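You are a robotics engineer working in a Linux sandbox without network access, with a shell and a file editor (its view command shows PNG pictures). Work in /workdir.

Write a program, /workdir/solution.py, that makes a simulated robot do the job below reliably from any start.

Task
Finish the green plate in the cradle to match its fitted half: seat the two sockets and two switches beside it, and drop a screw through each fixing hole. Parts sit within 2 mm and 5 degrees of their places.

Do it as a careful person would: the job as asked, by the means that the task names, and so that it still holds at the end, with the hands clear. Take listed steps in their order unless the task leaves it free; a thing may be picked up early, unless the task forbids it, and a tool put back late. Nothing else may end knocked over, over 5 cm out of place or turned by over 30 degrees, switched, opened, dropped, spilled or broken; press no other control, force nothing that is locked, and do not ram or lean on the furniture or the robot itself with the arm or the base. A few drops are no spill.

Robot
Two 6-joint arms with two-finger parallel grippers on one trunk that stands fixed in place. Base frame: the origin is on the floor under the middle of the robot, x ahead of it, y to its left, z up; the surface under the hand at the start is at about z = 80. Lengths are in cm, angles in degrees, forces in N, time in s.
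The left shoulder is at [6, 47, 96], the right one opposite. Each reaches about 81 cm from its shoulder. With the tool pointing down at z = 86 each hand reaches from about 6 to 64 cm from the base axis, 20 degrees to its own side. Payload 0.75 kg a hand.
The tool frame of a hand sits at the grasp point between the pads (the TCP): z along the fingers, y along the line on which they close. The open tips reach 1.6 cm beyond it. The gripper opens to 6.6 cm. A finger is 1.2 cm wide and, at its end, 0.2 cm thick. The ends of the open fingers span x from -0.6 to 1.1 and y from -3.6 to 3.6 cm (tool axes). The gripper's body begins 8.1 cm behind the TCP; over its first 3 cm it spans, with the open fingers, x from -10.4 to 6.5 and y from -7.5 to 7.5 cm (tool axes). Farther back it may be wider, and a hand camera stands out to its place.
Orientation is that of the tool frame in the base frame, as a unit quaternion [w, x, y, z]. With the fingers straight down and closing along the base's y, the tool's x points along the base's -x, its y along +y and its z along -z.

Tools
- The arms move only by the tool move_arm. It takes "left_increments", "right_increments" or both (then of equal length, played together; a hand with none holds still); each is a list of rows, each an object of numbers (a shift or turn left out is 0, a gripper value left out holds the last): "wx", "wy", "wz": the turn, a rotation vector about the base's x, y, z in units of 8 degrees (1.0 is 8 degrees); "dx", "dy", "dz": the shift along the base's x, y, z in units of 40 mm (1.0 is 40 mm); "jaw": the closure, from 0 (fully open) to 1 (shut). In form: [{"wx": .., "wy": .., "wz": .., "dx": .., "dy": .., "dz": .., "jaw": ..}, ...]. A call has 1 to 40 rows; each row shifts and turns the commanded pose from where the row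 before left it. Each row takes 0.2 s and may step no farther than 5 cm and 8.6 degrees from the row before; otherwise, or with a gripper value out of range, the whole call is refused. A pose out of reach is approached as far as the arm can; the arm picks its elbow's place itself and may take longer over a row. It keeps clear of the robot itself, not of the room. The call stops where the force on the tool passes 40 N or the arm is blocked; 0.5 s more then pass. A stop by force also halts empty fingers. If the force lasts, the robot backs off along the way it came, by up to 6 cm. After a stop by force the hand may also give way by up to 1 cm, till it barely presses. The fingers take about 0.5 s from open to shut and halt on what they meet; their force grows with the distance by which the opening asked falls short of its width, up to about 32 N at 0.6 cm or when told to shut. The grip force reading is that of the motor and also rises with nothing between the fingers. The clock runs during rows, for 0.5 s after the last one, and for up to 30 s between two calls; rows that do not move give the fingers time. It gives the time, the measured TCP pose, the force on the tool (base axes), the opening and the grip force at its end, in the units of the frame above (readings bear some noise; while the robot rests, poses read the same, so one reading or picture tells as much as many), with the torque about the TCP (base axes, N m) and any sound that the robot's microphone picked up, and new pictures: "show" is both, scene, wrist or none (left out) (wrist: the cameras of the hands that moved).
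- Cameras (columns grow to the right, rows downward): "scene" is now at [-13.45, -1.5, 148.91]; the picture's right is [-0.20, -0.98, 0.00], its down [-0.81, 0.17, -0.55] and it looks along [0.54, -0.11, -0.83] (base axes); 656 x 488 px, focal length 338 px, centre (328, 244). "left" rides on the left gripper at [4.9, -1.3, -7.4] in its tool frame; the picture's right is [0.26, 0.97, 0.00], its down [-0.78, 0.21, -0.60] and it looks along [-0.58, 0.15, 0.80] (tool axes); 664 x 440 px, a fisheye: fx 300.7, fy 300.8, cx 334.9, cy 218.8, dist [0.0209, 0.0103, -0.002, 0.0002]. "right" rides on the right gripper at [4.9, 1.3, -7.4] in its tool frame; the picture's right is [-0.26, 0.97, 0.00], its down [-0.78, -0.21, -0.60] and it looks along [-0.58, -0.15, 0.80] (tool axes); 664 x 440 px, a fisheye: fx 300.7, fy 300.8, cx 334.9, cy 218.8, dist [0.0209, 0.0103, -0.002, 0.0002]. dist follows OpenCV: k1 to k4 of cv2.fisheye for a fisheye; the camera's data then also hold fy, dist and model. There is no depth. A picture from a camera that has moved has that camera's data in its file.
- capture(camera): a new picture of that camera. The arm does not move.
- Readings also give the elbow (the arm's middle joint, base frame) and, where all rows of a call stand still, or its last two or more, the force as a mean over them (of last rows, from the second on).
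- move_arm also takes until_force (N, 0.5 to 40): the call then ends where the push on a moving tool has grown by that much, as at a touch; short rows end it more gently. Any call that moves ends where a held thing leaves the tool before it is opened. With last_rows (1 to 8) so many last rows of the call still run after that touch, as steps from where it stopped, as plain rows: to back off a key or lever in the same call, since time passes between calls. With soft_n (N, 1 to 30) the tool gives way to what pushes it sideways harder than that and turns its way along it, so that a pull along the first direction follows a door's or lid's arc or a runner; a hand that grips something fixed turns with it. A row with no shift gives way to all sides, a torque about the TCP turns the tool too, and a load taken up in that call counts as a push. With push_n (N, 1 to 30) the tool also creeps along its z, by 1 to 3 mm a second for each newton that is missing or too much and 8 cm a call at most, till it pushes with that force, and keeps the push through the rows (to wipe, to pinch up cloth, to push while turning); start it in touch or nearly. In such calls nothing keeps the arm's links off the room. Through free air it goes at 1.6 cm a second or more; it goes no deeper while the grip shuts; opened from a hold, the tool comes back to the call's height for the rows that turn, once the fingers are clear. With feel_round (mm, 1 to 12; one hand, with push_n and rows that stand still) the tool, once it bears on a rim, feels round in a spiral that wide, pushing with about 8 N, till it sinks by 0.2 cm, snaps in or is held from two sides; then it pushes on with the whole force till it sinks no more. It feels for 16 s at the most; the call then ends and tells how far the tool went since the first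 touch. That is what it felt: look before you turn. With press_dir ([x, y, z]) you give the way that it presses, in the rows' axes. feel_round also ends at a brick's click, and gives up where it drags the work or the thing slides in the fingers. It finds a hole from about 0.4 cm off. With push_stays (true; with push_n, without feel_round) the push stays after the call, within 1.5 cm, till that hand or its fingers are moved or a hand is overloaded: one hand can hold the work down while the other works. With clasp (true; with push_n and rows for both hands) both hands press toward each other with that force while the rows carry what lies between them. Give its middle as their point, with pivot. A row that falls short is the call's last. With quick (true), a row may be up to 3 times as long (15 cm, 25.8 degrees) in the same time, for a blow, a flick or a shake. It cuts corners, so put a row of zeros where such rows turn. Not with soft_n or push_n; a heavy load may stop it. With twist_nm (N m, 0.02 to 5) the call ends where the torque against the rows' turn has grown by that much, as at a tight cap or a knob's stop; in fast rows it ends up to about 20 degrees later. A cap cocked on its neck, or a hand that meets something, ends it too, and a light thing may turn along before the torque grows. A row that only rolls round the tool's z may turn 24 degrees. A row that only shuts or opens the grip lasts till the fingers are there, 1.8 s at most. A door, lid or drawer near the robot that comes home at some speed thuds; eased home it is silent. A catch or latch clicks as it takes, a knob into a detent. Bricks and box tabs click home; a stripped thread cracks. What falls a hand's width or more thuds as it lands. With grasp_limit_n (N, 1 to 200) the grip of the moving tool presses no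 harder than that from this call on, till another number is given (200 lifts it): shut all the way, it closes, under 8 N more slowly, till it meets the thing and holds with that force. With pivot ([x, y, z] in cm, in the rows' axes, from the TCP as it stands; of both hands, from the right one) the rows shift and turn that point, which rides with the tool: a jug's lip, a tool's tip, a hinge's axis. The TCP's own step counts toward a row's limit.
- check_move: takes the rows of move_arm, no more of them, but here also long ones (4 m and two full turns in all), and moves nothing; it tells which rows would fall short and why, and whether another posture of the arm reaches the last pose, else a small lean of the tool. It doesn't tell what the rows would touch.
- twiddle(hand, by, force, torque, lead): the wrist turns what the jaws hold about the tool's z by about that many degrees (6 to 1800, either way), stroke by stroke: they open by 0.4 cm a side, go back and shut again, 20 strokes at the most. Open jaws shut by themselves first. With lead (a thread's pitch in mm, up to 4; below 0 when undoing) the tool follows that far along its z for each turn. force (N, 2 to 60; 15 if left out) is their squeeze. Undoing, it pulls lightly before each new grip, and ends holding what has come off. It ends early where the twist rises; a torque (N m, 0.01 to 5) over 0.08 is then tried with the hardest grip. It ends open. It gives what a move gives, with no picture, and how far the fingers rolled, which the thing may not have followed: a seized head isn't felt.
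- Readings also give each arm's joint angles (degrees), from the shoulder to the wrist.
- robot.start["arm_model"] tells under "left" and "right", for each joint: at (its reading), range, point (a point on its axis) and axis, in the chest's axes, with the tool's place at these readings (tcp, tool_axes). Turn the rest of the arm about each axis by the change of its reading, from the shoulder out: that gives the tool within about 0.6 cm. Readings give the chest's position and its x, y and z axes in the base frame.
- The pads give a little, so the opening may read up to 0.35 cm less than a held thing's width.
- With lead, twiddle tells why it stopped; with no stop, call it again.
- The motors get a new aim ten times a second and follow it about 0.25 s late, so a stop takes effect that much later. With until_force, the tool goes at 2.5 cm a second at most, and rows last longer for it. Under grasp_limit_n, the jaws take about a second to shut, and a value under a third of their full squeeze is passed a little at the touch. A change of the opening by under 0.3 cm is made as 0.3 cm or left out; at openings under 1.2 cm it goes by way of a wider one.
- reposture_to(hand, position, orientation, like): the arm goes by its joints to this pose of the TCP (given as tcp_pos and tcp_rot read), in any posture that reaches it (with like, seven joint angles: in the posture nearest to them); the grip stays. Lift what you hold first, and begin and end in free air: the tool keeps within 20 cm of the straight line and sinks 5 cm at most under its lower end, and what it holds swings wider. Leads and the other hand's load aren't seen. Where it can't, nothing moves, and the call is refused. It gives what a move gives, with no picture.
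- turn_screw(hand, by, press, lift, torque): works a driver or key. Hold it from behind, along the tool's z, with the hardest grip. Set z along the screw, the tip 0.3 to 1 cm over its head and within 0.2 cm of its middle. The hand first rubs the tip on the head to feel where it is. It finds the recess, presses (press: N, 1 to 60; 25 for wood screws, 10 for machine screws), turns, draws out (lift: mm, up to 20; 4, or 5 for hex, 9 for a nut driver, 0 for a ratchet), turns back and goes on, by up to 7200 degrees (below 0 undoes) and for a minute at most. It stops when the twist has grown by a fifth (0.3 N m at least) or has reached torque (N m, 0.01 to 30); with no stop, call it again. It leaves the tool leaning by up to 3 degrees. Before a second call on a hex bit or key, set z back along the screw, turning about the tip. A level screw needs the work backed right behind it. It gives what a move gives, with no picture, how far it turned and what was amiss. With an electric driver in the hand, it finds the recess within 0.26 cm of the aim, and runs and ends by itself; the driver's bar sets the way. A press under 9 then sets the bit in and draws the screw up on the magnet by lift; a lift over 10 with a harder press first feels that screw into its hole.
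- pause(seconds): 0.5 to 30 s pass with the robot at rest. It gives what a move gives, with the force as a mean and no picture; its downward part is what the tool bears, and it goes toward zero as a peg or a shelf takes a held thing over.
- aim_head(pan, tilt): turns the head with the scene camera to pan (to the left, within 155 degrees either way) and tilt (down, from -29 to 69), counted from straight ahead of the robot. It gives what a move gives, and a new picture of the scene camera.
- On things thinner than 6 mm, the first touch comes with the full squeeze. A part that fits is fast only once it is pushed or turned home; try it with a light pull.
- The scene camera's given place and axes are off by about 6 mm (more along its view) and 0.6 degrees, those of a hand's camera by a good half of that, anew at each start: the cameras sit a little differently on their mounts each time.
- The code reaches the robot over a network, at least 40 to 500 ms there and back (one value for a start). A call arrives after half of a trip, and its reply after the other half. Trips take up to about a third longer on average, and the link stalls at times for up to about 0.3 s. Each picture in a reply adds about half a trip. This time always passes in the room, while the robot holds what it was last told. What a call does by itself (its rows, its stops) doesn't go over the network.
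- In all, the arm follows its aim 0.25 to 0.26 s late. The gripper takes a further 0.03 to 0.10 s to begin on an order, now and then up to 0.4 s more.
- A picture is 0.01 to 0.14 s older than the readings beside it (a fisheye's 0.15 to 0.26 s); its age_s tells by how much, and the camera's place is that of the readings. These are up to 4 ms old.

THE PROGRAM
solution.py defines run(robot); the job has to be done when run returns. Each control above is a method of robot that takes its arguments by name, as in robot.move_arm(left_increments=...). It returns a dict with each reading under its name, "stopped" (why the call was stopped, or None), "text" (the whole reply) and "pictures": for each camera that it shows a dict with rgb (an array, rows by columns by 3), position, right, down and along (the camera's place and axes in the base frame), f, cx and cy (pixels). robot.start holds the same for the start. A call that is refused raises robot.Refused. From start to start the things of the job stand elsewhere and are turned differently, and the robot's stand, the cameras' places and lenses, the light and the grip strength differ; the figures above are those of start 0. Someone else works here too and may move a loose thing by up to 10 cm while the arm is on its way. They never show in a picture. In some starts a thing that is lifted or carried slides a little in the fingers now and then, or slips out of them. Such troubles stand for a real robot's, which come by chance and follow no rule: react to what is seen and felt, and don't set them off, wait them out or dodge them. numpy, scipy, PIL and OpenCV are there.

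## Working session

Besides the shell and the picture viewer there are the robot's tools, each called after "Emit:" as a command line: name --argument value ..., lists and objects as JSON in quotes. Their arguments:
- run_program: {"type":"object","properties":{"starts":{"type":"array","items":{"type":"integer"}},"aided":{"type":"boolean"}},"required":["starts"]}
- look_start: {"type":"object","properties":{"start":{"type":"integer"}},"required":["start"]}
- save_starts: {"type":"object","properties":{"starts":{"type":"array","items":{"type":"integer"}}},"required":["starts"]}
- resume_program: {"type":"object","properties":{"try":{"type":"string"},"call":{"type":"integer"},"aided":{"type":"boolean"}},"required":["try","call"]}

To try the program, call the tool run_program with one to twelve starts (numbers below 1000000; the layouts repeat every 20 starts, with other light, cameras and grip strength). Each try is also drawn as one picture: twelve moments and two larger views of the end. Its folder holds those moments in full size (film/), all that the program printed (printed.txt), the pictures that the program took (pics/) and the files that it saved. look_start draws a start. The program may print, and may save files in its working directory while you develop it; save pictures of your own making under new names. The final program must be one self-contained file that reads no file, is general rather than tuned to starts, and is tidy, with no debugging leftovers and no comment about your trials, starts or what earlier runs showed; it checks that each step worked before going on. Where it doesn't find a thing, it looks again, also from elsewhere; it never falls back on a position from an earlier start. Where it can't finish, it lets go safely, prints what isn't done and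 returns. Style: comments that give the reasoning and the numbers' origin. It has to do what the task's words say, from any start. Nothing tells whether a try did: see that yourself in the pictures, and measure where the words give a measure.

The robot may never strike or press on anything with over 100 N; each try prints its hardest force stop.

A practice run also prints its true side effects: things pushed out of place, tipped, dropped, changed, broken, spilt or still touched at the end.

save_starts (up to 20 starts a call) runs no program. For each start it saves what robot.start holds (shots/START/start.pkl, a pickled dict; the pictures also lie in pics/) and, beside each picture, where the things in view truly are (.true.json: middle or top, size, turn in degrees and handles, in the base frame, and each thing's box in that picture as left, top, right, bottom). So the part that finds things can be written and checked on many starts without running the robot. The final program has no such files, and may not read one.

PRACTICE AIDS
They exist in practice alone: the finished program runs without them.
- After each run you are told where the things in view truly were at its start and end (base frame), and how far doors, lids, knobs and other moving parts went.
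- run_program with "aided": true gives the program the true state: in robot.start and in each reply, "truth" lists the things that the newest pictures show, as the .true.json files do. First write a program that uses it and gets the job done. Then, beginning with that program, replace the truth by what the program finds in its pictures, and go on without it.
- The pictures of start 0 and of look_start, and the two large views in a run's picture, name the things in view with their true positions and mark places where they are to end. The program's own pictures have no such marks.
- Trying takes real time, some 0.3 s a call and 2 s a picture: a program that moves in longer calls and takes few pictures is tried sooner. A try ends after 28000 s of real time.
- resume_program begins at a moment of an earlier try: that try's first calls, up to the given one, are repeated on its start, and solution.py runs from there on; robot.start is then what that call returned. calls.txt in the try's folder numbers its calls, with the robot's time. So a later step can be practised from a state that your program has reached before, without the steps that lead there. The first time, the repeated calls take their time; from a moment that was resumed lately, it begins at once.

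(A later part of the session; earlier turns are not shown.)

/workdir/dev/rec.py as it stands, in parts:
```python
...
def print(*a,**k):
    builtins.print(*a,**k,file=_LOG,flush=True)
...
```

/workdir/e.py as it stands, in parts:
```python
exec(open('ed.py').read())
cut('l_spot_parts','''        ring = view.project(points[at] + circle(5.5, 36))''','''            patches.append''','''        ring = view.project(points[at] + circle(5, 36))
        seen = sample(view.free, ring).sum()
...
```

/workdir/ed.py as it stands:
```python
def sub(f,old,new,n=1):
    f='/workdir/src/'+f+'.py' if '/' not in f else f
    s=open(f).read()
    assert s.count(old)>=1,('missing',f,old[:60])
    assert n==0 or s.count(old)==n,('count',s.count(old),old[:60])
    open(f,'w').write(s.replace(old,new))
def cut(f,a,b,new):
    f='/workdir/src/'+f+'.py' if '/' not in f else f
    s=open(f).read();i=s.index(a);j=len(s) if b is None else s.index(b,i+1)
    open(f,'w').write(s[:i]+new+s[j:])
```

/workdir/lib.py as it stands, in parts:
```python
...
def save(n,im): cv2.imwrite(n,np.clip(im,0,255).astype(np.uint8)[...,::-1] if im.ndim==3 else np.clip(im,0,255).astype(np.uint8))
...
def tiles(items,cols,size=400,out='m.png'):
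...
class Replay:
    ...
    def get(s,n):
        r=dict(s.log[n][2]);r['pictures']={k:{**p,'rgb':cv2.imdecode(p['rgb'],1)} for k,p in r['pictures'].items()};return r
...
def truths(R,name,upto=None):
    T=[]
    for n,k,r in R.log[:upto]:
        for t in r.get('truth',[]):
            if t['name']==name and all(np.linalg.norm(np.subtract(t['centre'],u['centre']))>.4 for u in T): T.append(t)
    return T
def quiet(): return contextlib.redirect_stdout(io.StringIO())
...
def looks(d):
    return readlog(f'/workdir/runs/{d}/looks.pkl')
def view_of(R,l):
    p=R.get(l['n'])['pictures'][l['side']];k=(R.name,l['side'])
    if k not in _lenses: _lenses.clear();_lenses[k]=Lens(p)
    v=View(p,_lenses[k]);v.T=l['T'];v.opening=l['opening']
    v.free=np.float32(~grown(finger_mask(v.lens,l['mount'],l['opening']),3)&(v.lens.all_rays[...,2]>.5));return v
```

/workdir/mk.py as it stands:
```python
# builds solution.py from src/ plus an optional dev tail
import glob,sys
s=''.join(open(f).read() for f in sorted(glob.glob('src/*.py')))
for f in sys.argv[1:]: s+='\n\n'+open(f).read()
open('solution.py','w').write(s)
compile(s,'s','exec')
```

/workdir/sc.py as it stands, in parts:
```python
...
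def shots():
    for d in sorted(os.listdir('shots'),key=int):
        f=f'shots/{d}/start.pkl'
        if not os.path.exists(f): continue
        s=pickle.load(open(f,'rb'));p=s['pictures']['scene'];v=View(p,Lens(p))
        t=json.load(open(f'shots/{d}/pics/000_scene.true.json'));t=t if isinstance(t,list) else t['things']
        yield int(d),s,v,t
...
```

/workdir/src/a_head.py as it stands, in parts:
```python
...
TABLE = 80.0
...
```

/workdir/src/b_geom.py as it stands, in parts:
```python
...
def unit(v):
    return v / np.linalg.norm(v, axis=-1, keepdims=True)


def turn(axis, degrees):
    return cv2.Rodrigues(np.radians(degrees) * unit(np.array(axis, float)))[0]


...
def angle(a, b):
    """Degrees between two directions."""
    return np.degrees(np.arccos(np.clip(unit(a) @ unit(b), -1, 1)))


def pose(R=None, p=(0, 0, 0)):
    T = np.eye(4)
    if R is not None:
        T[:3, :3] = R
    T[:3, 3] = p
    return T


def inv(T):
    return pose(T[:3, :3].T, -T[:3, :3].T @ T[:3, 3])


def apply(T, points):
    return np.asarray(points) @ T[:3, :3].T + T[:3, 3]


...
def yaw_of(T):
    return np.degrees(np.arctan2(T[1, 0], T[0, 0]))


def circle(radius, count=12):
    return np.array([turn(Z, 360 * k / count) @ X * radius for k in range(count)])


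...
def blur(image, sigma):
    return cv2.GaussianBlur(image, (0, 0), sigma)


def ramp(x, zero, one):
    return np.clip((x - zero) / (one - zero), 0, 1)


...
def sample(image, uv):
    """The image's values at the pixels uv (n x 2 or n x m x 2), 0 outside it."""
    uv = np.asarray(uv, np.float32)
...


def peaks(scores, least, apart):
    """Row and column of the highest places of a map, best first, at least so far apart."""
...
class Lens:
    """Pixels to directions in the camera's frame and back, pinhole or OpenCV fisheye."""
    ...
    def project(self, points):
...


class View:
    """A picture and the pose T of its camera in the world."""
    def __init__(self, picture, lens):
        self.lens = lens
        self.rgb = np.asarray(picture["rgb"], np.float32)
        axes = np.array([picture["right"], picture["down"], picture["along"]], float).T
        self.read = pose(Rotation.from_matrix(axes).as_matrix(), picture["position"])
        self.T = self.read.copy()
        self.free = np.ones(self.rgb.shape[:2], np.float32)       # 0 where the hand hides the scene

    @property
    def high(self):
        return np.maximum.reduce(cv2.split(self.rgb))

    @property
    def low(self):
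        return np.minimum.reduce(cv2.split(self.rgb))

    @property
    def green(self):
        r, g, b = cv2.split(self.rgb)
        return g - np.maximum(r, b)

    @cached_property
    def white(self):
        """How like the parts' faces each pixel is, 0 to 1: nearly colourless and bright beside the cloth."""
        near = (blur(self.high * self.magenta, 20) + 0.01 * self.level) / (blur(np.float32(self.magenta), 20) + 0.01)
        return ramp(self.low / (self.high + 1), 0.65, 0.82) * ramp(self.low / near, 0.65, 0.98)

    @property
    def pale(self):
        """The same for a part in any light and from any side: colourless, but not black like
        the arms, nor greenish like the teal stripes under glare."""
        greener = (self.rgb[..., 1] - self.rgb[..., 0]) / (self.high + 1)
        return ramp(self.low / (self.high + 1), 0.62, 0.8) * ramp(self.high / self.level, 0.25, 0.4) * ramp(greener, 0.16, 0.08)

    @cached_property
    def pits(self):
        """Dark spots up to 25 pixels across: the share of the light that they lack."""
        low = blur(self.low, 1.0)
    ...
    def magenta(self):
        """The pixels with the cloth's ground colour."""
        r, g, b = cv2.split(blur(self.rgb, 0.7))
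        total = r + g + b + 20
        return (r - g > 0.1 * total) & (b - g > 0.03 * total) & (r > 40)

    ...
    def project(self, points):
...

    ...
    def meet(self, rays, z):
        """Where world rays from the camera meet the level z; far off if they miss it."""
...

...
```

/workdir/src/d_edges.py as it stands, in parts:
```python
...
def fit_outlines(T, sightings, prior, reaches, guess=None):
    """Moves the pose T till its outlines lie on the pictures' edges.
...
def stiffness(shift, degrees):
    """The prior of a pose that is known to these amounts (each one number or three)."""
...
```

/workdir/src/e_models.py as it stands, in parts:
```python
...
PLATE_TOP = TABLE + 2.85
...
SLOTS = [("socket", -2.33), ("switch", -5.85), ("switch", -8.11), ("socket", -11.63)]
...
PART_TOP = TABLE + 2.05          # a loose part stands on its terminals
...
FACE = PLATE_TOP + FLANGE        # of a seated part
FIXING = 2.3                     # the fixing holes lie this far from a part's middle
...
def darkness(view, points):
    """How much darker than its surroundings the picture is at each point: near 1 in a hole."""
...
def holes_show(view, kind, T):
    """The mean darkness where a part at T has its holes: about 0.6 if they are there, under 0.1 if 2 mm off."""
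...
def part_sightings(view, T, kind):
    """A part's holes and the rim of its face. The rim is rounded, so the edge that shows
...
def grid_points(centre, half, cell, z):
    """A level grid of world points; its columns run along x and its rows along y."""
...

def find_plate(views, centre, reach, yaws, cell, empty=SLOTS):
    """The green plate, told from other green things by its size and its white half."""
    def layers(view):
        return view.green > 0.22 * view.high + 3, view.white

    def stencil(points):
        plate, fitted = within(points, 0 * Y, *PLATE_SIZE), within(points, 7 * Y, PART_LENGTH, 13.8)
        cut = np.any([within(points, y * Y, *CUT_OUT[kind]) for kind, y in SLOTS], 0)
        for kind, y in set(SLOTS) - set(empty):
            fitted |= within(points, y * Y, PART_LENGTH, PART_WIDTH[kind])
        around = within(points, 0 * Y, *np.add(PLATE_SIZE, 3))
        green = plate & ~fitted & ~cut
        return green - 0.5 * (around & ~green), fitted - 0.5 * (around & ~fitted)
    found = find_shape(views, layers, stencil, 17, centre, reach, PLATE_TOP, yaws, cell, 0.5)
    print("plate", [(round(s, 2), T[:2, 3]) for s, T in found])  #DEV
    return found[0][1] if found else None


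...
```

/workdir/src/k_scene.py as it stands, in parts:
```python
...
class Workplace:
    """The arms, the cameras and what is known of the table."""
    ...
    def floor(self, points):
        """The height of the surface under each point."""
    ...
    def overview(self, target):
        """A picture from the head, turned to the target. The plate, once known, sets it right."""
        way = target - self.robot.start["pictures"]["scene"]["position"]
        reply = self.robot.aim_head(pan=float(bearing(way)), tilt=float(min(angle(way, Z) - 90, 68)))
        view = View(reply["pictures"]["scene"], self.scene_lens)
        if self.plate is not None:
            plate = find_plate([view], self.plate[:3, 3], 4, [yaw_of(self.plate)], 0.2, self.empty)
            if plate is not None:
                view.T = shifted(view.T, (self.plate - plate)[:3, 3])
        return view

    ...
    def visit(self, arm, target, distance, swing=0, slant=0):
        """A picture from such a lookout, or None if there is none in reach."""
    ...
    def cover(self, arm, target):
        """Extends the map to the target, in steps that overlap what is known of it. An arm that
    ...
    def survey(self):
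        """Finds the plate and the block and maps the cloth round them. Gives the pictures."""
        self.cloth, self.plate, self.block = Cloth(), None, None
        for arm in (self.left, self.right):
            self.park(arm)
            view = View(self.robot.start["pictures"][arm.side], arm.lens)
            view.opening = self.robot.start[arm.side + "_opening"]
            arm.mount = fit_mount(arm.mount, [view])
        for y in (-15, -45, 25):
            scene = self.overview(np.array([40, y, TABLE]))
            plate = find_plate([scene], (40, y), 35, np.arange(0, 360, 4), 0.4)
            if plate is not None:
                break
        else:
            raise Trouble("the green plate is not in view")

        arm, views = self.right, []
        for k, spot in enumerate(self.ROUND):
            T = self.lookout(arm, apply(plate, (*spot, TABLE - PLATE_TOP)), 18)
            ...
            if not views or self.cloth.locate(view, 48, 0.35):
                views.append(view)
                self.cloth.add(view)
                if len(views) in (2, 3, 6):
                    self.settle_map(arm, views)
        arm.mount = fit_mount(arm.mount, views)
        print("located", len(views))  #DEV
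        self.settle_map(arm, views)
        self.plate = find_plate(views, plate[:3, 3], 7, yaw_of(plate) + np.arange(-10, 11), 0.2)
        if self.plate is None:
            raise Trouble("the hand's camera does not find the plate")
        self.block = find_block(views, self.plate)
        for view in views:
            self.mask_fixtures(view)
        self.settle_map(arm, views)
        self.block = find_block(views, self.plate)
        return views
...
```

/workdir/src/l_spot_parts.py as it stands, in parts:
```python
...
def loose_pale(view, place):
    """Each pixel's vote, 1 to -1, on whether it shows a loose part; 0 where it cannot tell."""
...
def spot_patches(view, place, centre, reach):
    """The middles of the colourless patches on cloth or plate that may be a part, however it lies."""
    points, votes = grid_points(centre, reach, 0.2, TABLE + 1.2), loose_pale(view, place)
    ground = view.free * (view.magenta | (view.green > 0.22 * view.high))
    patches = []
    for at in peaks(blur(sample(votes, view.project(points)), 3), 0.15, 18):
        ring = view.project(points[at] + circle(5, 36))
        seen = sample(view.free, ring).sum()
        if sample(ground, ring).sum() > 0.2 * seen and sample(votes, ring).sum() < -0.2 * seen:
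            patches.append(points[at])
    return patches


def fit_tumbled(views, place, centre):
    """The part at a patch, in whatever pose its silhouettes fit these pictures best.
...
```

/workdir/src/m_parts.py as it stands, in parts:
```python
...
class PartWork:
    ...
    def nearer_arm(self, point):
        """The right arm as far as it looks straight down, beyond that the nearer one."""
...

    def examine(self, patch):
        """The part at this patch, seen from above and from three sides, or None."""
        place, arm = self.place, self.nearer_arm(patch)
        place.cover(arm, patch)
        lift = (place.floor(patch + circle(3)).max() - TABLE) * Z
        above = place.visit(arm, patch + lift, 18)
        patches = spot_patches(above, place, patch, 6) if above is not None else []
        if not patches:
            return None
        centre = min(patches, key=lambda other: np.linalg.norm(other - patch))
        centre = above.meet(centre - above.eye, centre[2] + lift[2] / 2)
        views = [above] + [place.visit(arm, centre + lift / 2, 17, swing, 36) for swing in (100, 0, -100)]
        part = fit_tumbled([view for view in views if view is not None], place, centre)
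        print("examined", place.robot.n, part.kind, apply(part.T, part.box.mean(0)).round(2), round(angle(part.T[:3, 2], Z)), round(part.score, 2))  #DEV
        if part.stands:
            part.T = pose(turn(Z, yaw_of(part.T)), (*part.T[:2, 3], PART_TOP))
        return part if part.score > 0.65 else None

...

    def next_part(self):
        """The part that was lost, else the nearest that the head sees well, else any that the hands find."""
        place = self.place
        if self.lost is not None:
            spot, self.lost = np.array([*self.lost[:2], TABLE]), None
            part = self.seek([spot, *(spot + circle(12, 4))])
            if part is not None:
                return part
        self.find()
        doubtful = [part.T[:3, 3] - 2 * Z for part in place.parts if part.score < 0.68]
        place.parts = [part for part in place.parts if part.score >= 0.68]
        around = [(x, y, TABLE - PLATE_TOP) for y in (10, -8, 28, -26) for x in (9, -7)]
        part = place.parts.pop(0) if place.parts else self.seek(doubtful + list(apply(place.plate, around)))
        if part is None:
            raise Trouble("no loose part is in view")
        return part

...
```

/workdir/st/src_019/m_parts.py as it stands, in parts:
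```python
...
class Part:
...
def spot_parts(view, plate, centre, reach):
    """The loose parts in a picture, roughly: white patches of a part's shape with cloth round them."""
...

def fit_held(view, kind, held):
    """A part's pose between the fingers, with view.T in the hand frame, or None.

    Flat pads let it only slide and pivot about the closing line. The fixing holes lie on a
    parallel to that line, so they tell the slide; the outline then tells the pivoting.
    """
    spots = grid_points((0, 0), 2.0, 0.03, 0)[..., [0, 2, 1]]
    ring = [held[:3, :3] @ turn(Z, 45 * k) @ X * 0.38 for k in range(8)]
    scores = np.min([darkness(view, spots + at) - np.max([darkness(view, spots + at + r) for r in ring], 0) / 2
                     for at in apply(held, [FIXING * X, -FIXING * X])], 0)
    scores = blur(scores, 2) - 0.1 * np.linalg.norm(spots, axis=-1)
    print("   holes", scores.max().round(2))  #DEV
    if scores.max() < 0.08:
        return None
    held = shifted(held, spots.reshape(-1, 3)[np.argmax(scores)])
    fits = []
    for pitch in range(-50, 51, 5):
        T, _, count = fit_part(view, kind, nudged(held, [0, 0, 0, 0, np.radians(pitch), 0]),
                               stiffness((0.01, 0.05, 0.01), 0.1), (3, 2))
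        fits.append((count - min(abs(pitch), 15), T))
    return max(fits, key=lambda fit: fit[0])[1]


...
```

View /workdir/m.png

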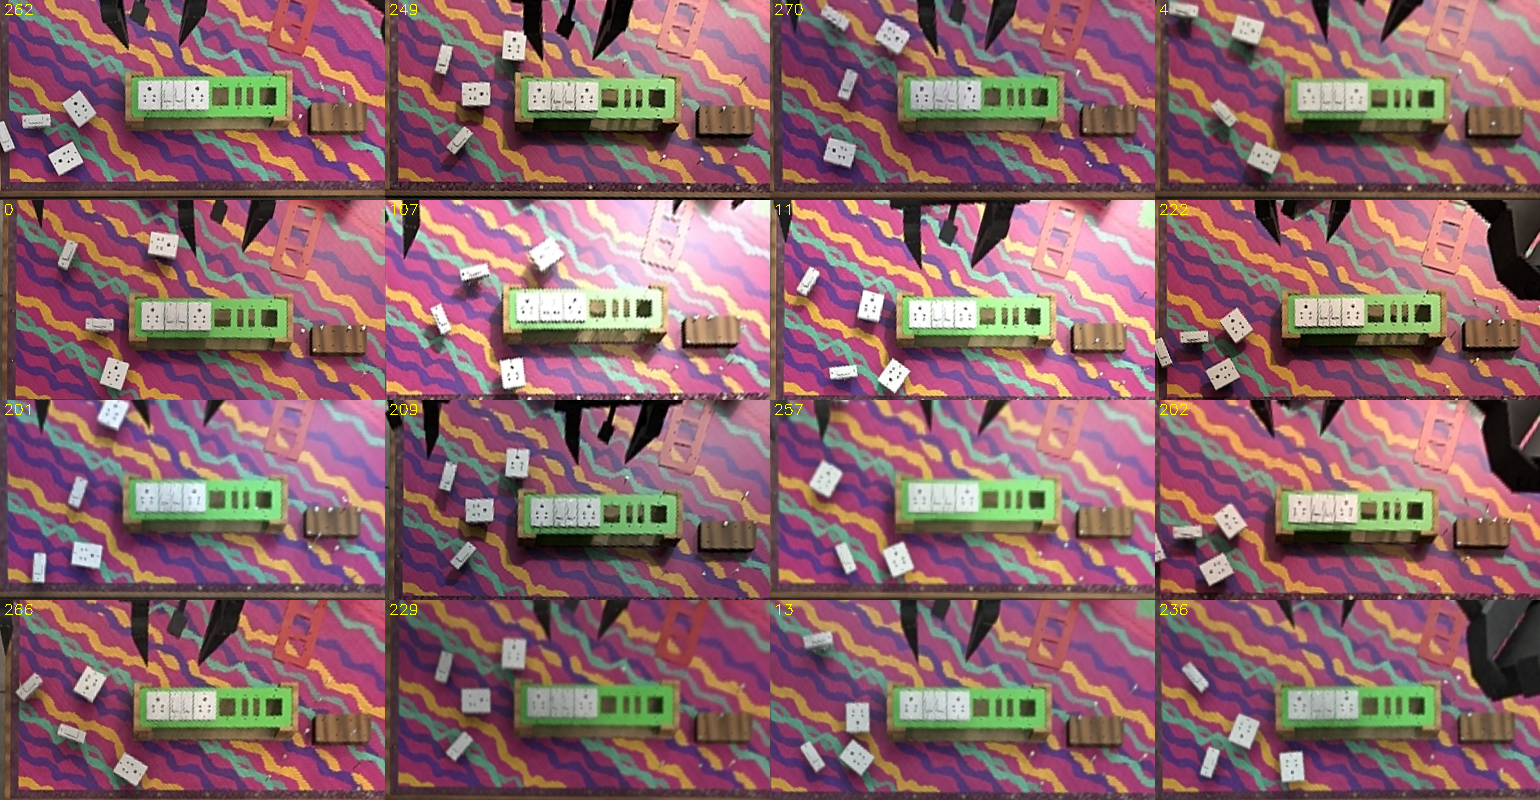

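```bash
cd /workdir && python3 - <<'EOF'
from ed import *
sub('b_geom','''    @cached_property
    def white(self):''','''    @cached_property
    def leafy(self):
        """The pixels with the plate's hue, which glare leaves when it takes the colour's strength.
        Its blue is as far under its green as its red is; the teal stripes' only a third as far."""
        r, g, b = cv2.split(self.rgb)
        return (self.green > 0.05 * g + 3) & (g - b > 0.6 * (g - r))

    @cached_property
    def white(self):''')
sub('e_models','return view.green > 0.22 * view.high + 3, view.white','return view.leafy, view.white')
sub('l_spot_parts','(view.magenta | (view.green > 0.22 * view.high))','(view.magenta | view.leafy)')
EOF
cat > sc2.py <<'EOF'
exec(open('sc.py').read())
fs=find_shape;LAST=[]
def find_shape(*a):
    f=fs(*a[:-1],a[-1]-.2);LAST[:]=f;return [x for x in f if x[0]>a[-1]]
O=[]
for d,s,v,t in shots():
    pl=[x for x in t if x['name']=='half-fitted plate']
    if not pl: continue
    with quiet(): P=find_plate([v],(40,-15),35,np.arange(0,360,4),.4)
    L=list(LAST);ok=P is not None and np.linalg.norm(P[:2,3]-pl[0]['centre'][:2])<2.5 and abs(yaw_of(P))<5
    sc=[]
    if ok:
        parts=spot_parts(v,P,apply(P,15*Y),35);off=P[:2,3]-pl[0]['centre'][:2];used=[]
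        for x in t:
            if x['name'] in('piano switch','six amp socket'):
                m=[p for p in parts if np.linalg.norm(p.T[:2,3]-off-x['centre'][:2])<1.6 and p.kind in x['name']];used+=m
                sc.append(round(float(m[0].score),2) if m else 0)
        false=[round(float(p.score),2) for p in parts if p not in used][:2]
    O.append((d,ok,[round(float(x[0]),2) for x in L[:2]],sc,false))
for o in sorted(O,key=lambda o:o[2][:1])[:8]: print(o)
print('second',sorted([o[2][1] for o in O if len(o[2])>1])[-5:],'bad',[o[0] for o in O if not o[1]])
for o in sorted(O,key=lambda o:min(o[3],default=1))[:14]: print(o)
print(sorted([o[4][0] for o in O if o[4]])[-8:])
EOF
time python3 sc2.py
```

```text
(107, False, [0.37, 0.3], [], [])
(255, np.True_, [0.66, 0.4], [0.87, 0.81, 0.86, 0.89], [0.68, 0.65])
(205, np.True_, [0.67, 0.35], [0.86, 0.87, 0.84, 0.87], [0.63])
(263, np.True_, [0.68, 0.31], [0, 0.82, 0.82, 0.89], [0.66])
(19, np.True_, [0.69, 0.41], [0.79, 0.88, 0.77, 0.85], [])
(212, np.True_, [0.69, 0.35], [0.86, 0.86, 0, 0.86], [])
(3, np.True_, [0.7, 0.34], [0, 0.82, 0.8, 0.87], [0.72, 0.61])
(243, np.True_, [0.7, 0.34], [0.83, 0.81, 0.75, 0.86], [0.56])
second [0.44, 0.44, 0.44, 0.45, 0.45] bad [107]
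(1, np.True_, [0.79, 0.43], [0, 0.91, 0.9, 0.84], [0.74])
(3, np.True_, [0.7, 0.34], [0, 0.82, 0.8, 0.87], [0.72, 0.61])
(4, np.True_, [0.74, 0.42], [0.88, 0.89, 0, 0.84], [])
(15, np.True_, [0.72, 0.43], [0.86, 0.86, 0, 0.89], [0.62, 0.61])
(212, np.True_, [0.69, 0.35], [0.86, 0.86, 0, 0.86], [])
(220, np.True_, [0.76, 0.41], [0, 0.81, 0.83, 0.87], [0.7, 0.56])
(233, np.True_, [0.78, 0.41], [0.87, 0.88, 0, 0.85], [])
(235, np.True_, [0.75, 0.44], [0.84, 0.83, 0, 0.87], [0.62, 0.62])
(244, np.True_, [0.71, 0.39], [0.86, 0.87, 0, 0.86], [0.7])
(252, np.True_, [0.77, 0.39], [0.89, 0.87, 0, 0.88], [0.59, 0.59])
(263, np.True_, [0.68, 0.31], [0, 0.82, 0.82, 0.89], [0.66])
(264, np.True_, [0.8, 0.43], [0.86, 0.85, 0, 0.86], [])
(267, np.True_, [0.74, 0.41], [0.79, 0.86, 0, 0.88], [0.61, 0.6])
(215, np.True_, [0.74, 0.45], [0.84, 0.81, 0.62, 0.86], [0.64, 0.61])
[0.69, 0.7, 0.7, 0.7, 0.71, 0.72, 0.74, 0.74]
real	1m5.784s
user	1m5.401s
sys	0m0.512s
```

```bash
cd /workdir && cat > sc3.py <<'EOF'
exec(open('lib.py').read())
R=Replay('024_start107');p=R.get(3)['pictures']['scene'];v=View(p,Lens(p))
g=np.dstack(np.meshgrid(np.arange(10,-60,-.1),np.arange(62,25,-.1)));P=np.dstack([g[...,1],g[...,0],np.full(g.shape[:2],82.8)]);uv=v.project(P)
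f=lambda a:np.dstack([sample(np.float32(a),uv)*255]*3)
save('m.png',np.vstack([np.hstack([sample(v.rgb,uv),f(v.leafy)]),np.hstack([f(v.white),f(v.magenta)])]))
print(v.level,sample(v.rgb,v.project(np.array([[42.8+x,-30+y,82.85] for x in (-3,0,3.2) for y in (-14,-9.5,-4.5,0.2,6,14.4)]))).round())
EOF
python3 sc3.py
```

```text
189.0 [[196. 174. 120.]
 [210. 245. 192.]
 [171. 217. 150.]
 [186. 225. 165.]
 [206. 209. 203.]
 [255. 255. 254.]
 [219. 193. 138.]
 [ 39.  46.  15.]
 [ 84.  95.  47.]
 [159. 153. 107.]
 [202. 201. 199.]
 [252. 254. 252.]
 [210. 166. 127.]
 [224. 234. 219.]
 [202. 187. 179.]
 [246. 236. 182.]
 [150. 132. 154.]
 [197. 150. 135.]]
```

View /workdir/m.png

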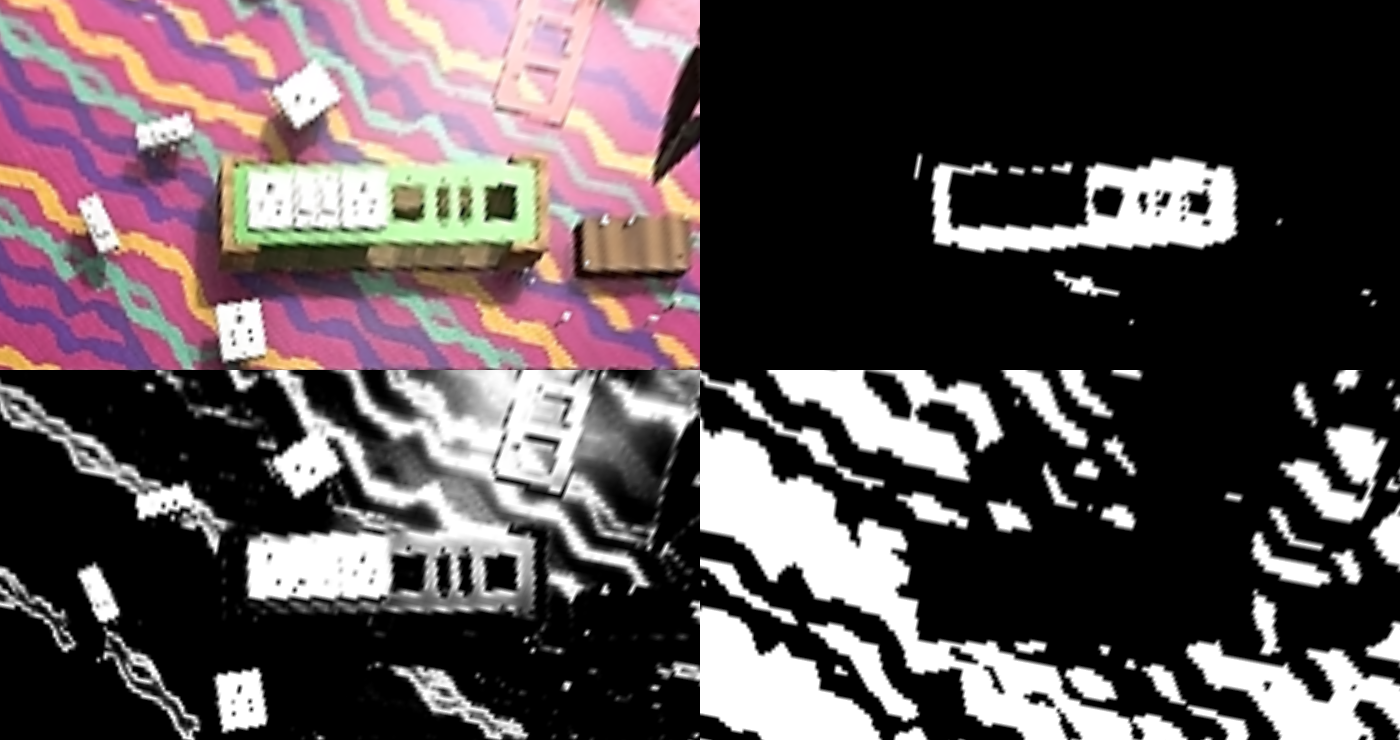

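```bash
cd /workdir && python3 - <<'EOF'
from ed import *
cut('b_geom','''    @cached_property
    def white(self):''','''    @property
    def pale(self):''','''    @cached_property
    def white(self):
        """How like the parts' faces each pixel is, 0 to 1: nearly colourless and bright beside the
        cloth round it. That has a saturation of about 0.6, and half of that under glare."""
        def of_cloth(image, usual):
            return (blur(image * self.magenta, 20) + 0.01 * usual) / (blur(np.float32(self.magenta), 20) + 0.01)
        saturation = 1 - self.low / (self.high + 1)
        relative = saturation / np.minimum(of_cloth(saturation, 0.6), 0.56)
        return ramp(relative, 0.62, 0.32) * ramp(self.low / of_cloth(self.high, self.level), 0.65, 0.98)

''')
sub('b_geom','(r - g > 0.1 * total) & (b - g > 0.03 * total)','(r - g > 0.06 * total) & (b - g > 0.025 * total)')
sub('e_models','return view.leafy, view.white','return view.leafy, view.white * ~view.leafy')
EOF
python3 sc3.py >/dev/null; python3 sc2.py
```

```text
(107, np.True_, [0.54, 0.36], [0.82, 0.83, 0.73, 0.87], [0.62, 0.59])
(263, np.True_, [0.69, 0.32], [0, 0.82, 0.81, 0.9], [0.64])
(3, np.True_, [0.7, 0.33], [0, 0.82, 0.8, 0.88], [0.72, 0.6])
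(212, np.True_, [0.71, 0.34], [0.86, 0.84, 0, 0.83], [])
(19, np.True_, [0.73, 0.43], [0.8, 0.88, 0.78, 0.85], [])
(202, np.True_, [0.74, 0.36], [0.86, 0.88, 0.76, 0.84], [])
(223, np.True_, [0.74, 0.38], [0.8, 0.81, 0.71, 0.87], [])
(268, np.True_, [0.74, 0.36], [0.8, 0.82, 0.85, 0.88], [])
second [0.45, 0.46, 0.46, 0.46, 0.46] bad []
(1, np.True_, [0.8, 0.44], [0, 0.91, 0.9, 0.84], [0.75])
(3, np.True_, [0.7, 0.33], [0, 0.82, 0.8, 0.88], [0.72, 0.6])
(15, np.True_, [0.78, 0.46], [0.87, 0.85, 0, 0.89], [0.57, 0.55])
(212, np.True_, [0.71, 0.34], [0.86, 0.84, 0, 0.83], [])
(220, np.True_, [0.79, 0.42], [0, 0.81, 0.83, 0.87], [0.71])
(233, np.True_, [0.79, 0.41], [0.87, 0.88, 0, 0.85], [0.59])
(235, np.True_, [0.79, 0.46], [0.85, 0.83, 0, 0.87], [0.62, 0.61])
(244, np.True_, [0.78, 0.42], [0.86, 0.87, 0, 0.86], [0.61])
(252, np.True_, [0.79, 0.4], [0.89, 0.88, 0, 0.88], [0.56])
(263, np.True_, [0.69, 0.32], [0, 0.82, 0.81, 0.9], [0.64])
(264, np.True_, [0.82, 0.43], [0.86, 0.85, 0, 0.86], [])
(267, np.True_, [0.79, 0.44], [0.82, 0.87, 0, 0.88], [0.59, 0.58])
(215, np.True_, [0.77, 0.46], [0.84, 0.81, 0.62, 0.87], [0.63, 0.59])
(204, np.True_, [0.79, 0.43], [0.86, 0.89, 0.65, 0.83], [0.62])
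[0.66, 0.66, 0.66, 0.67, 0.67, 0.71, 0.72, 0.75]
```

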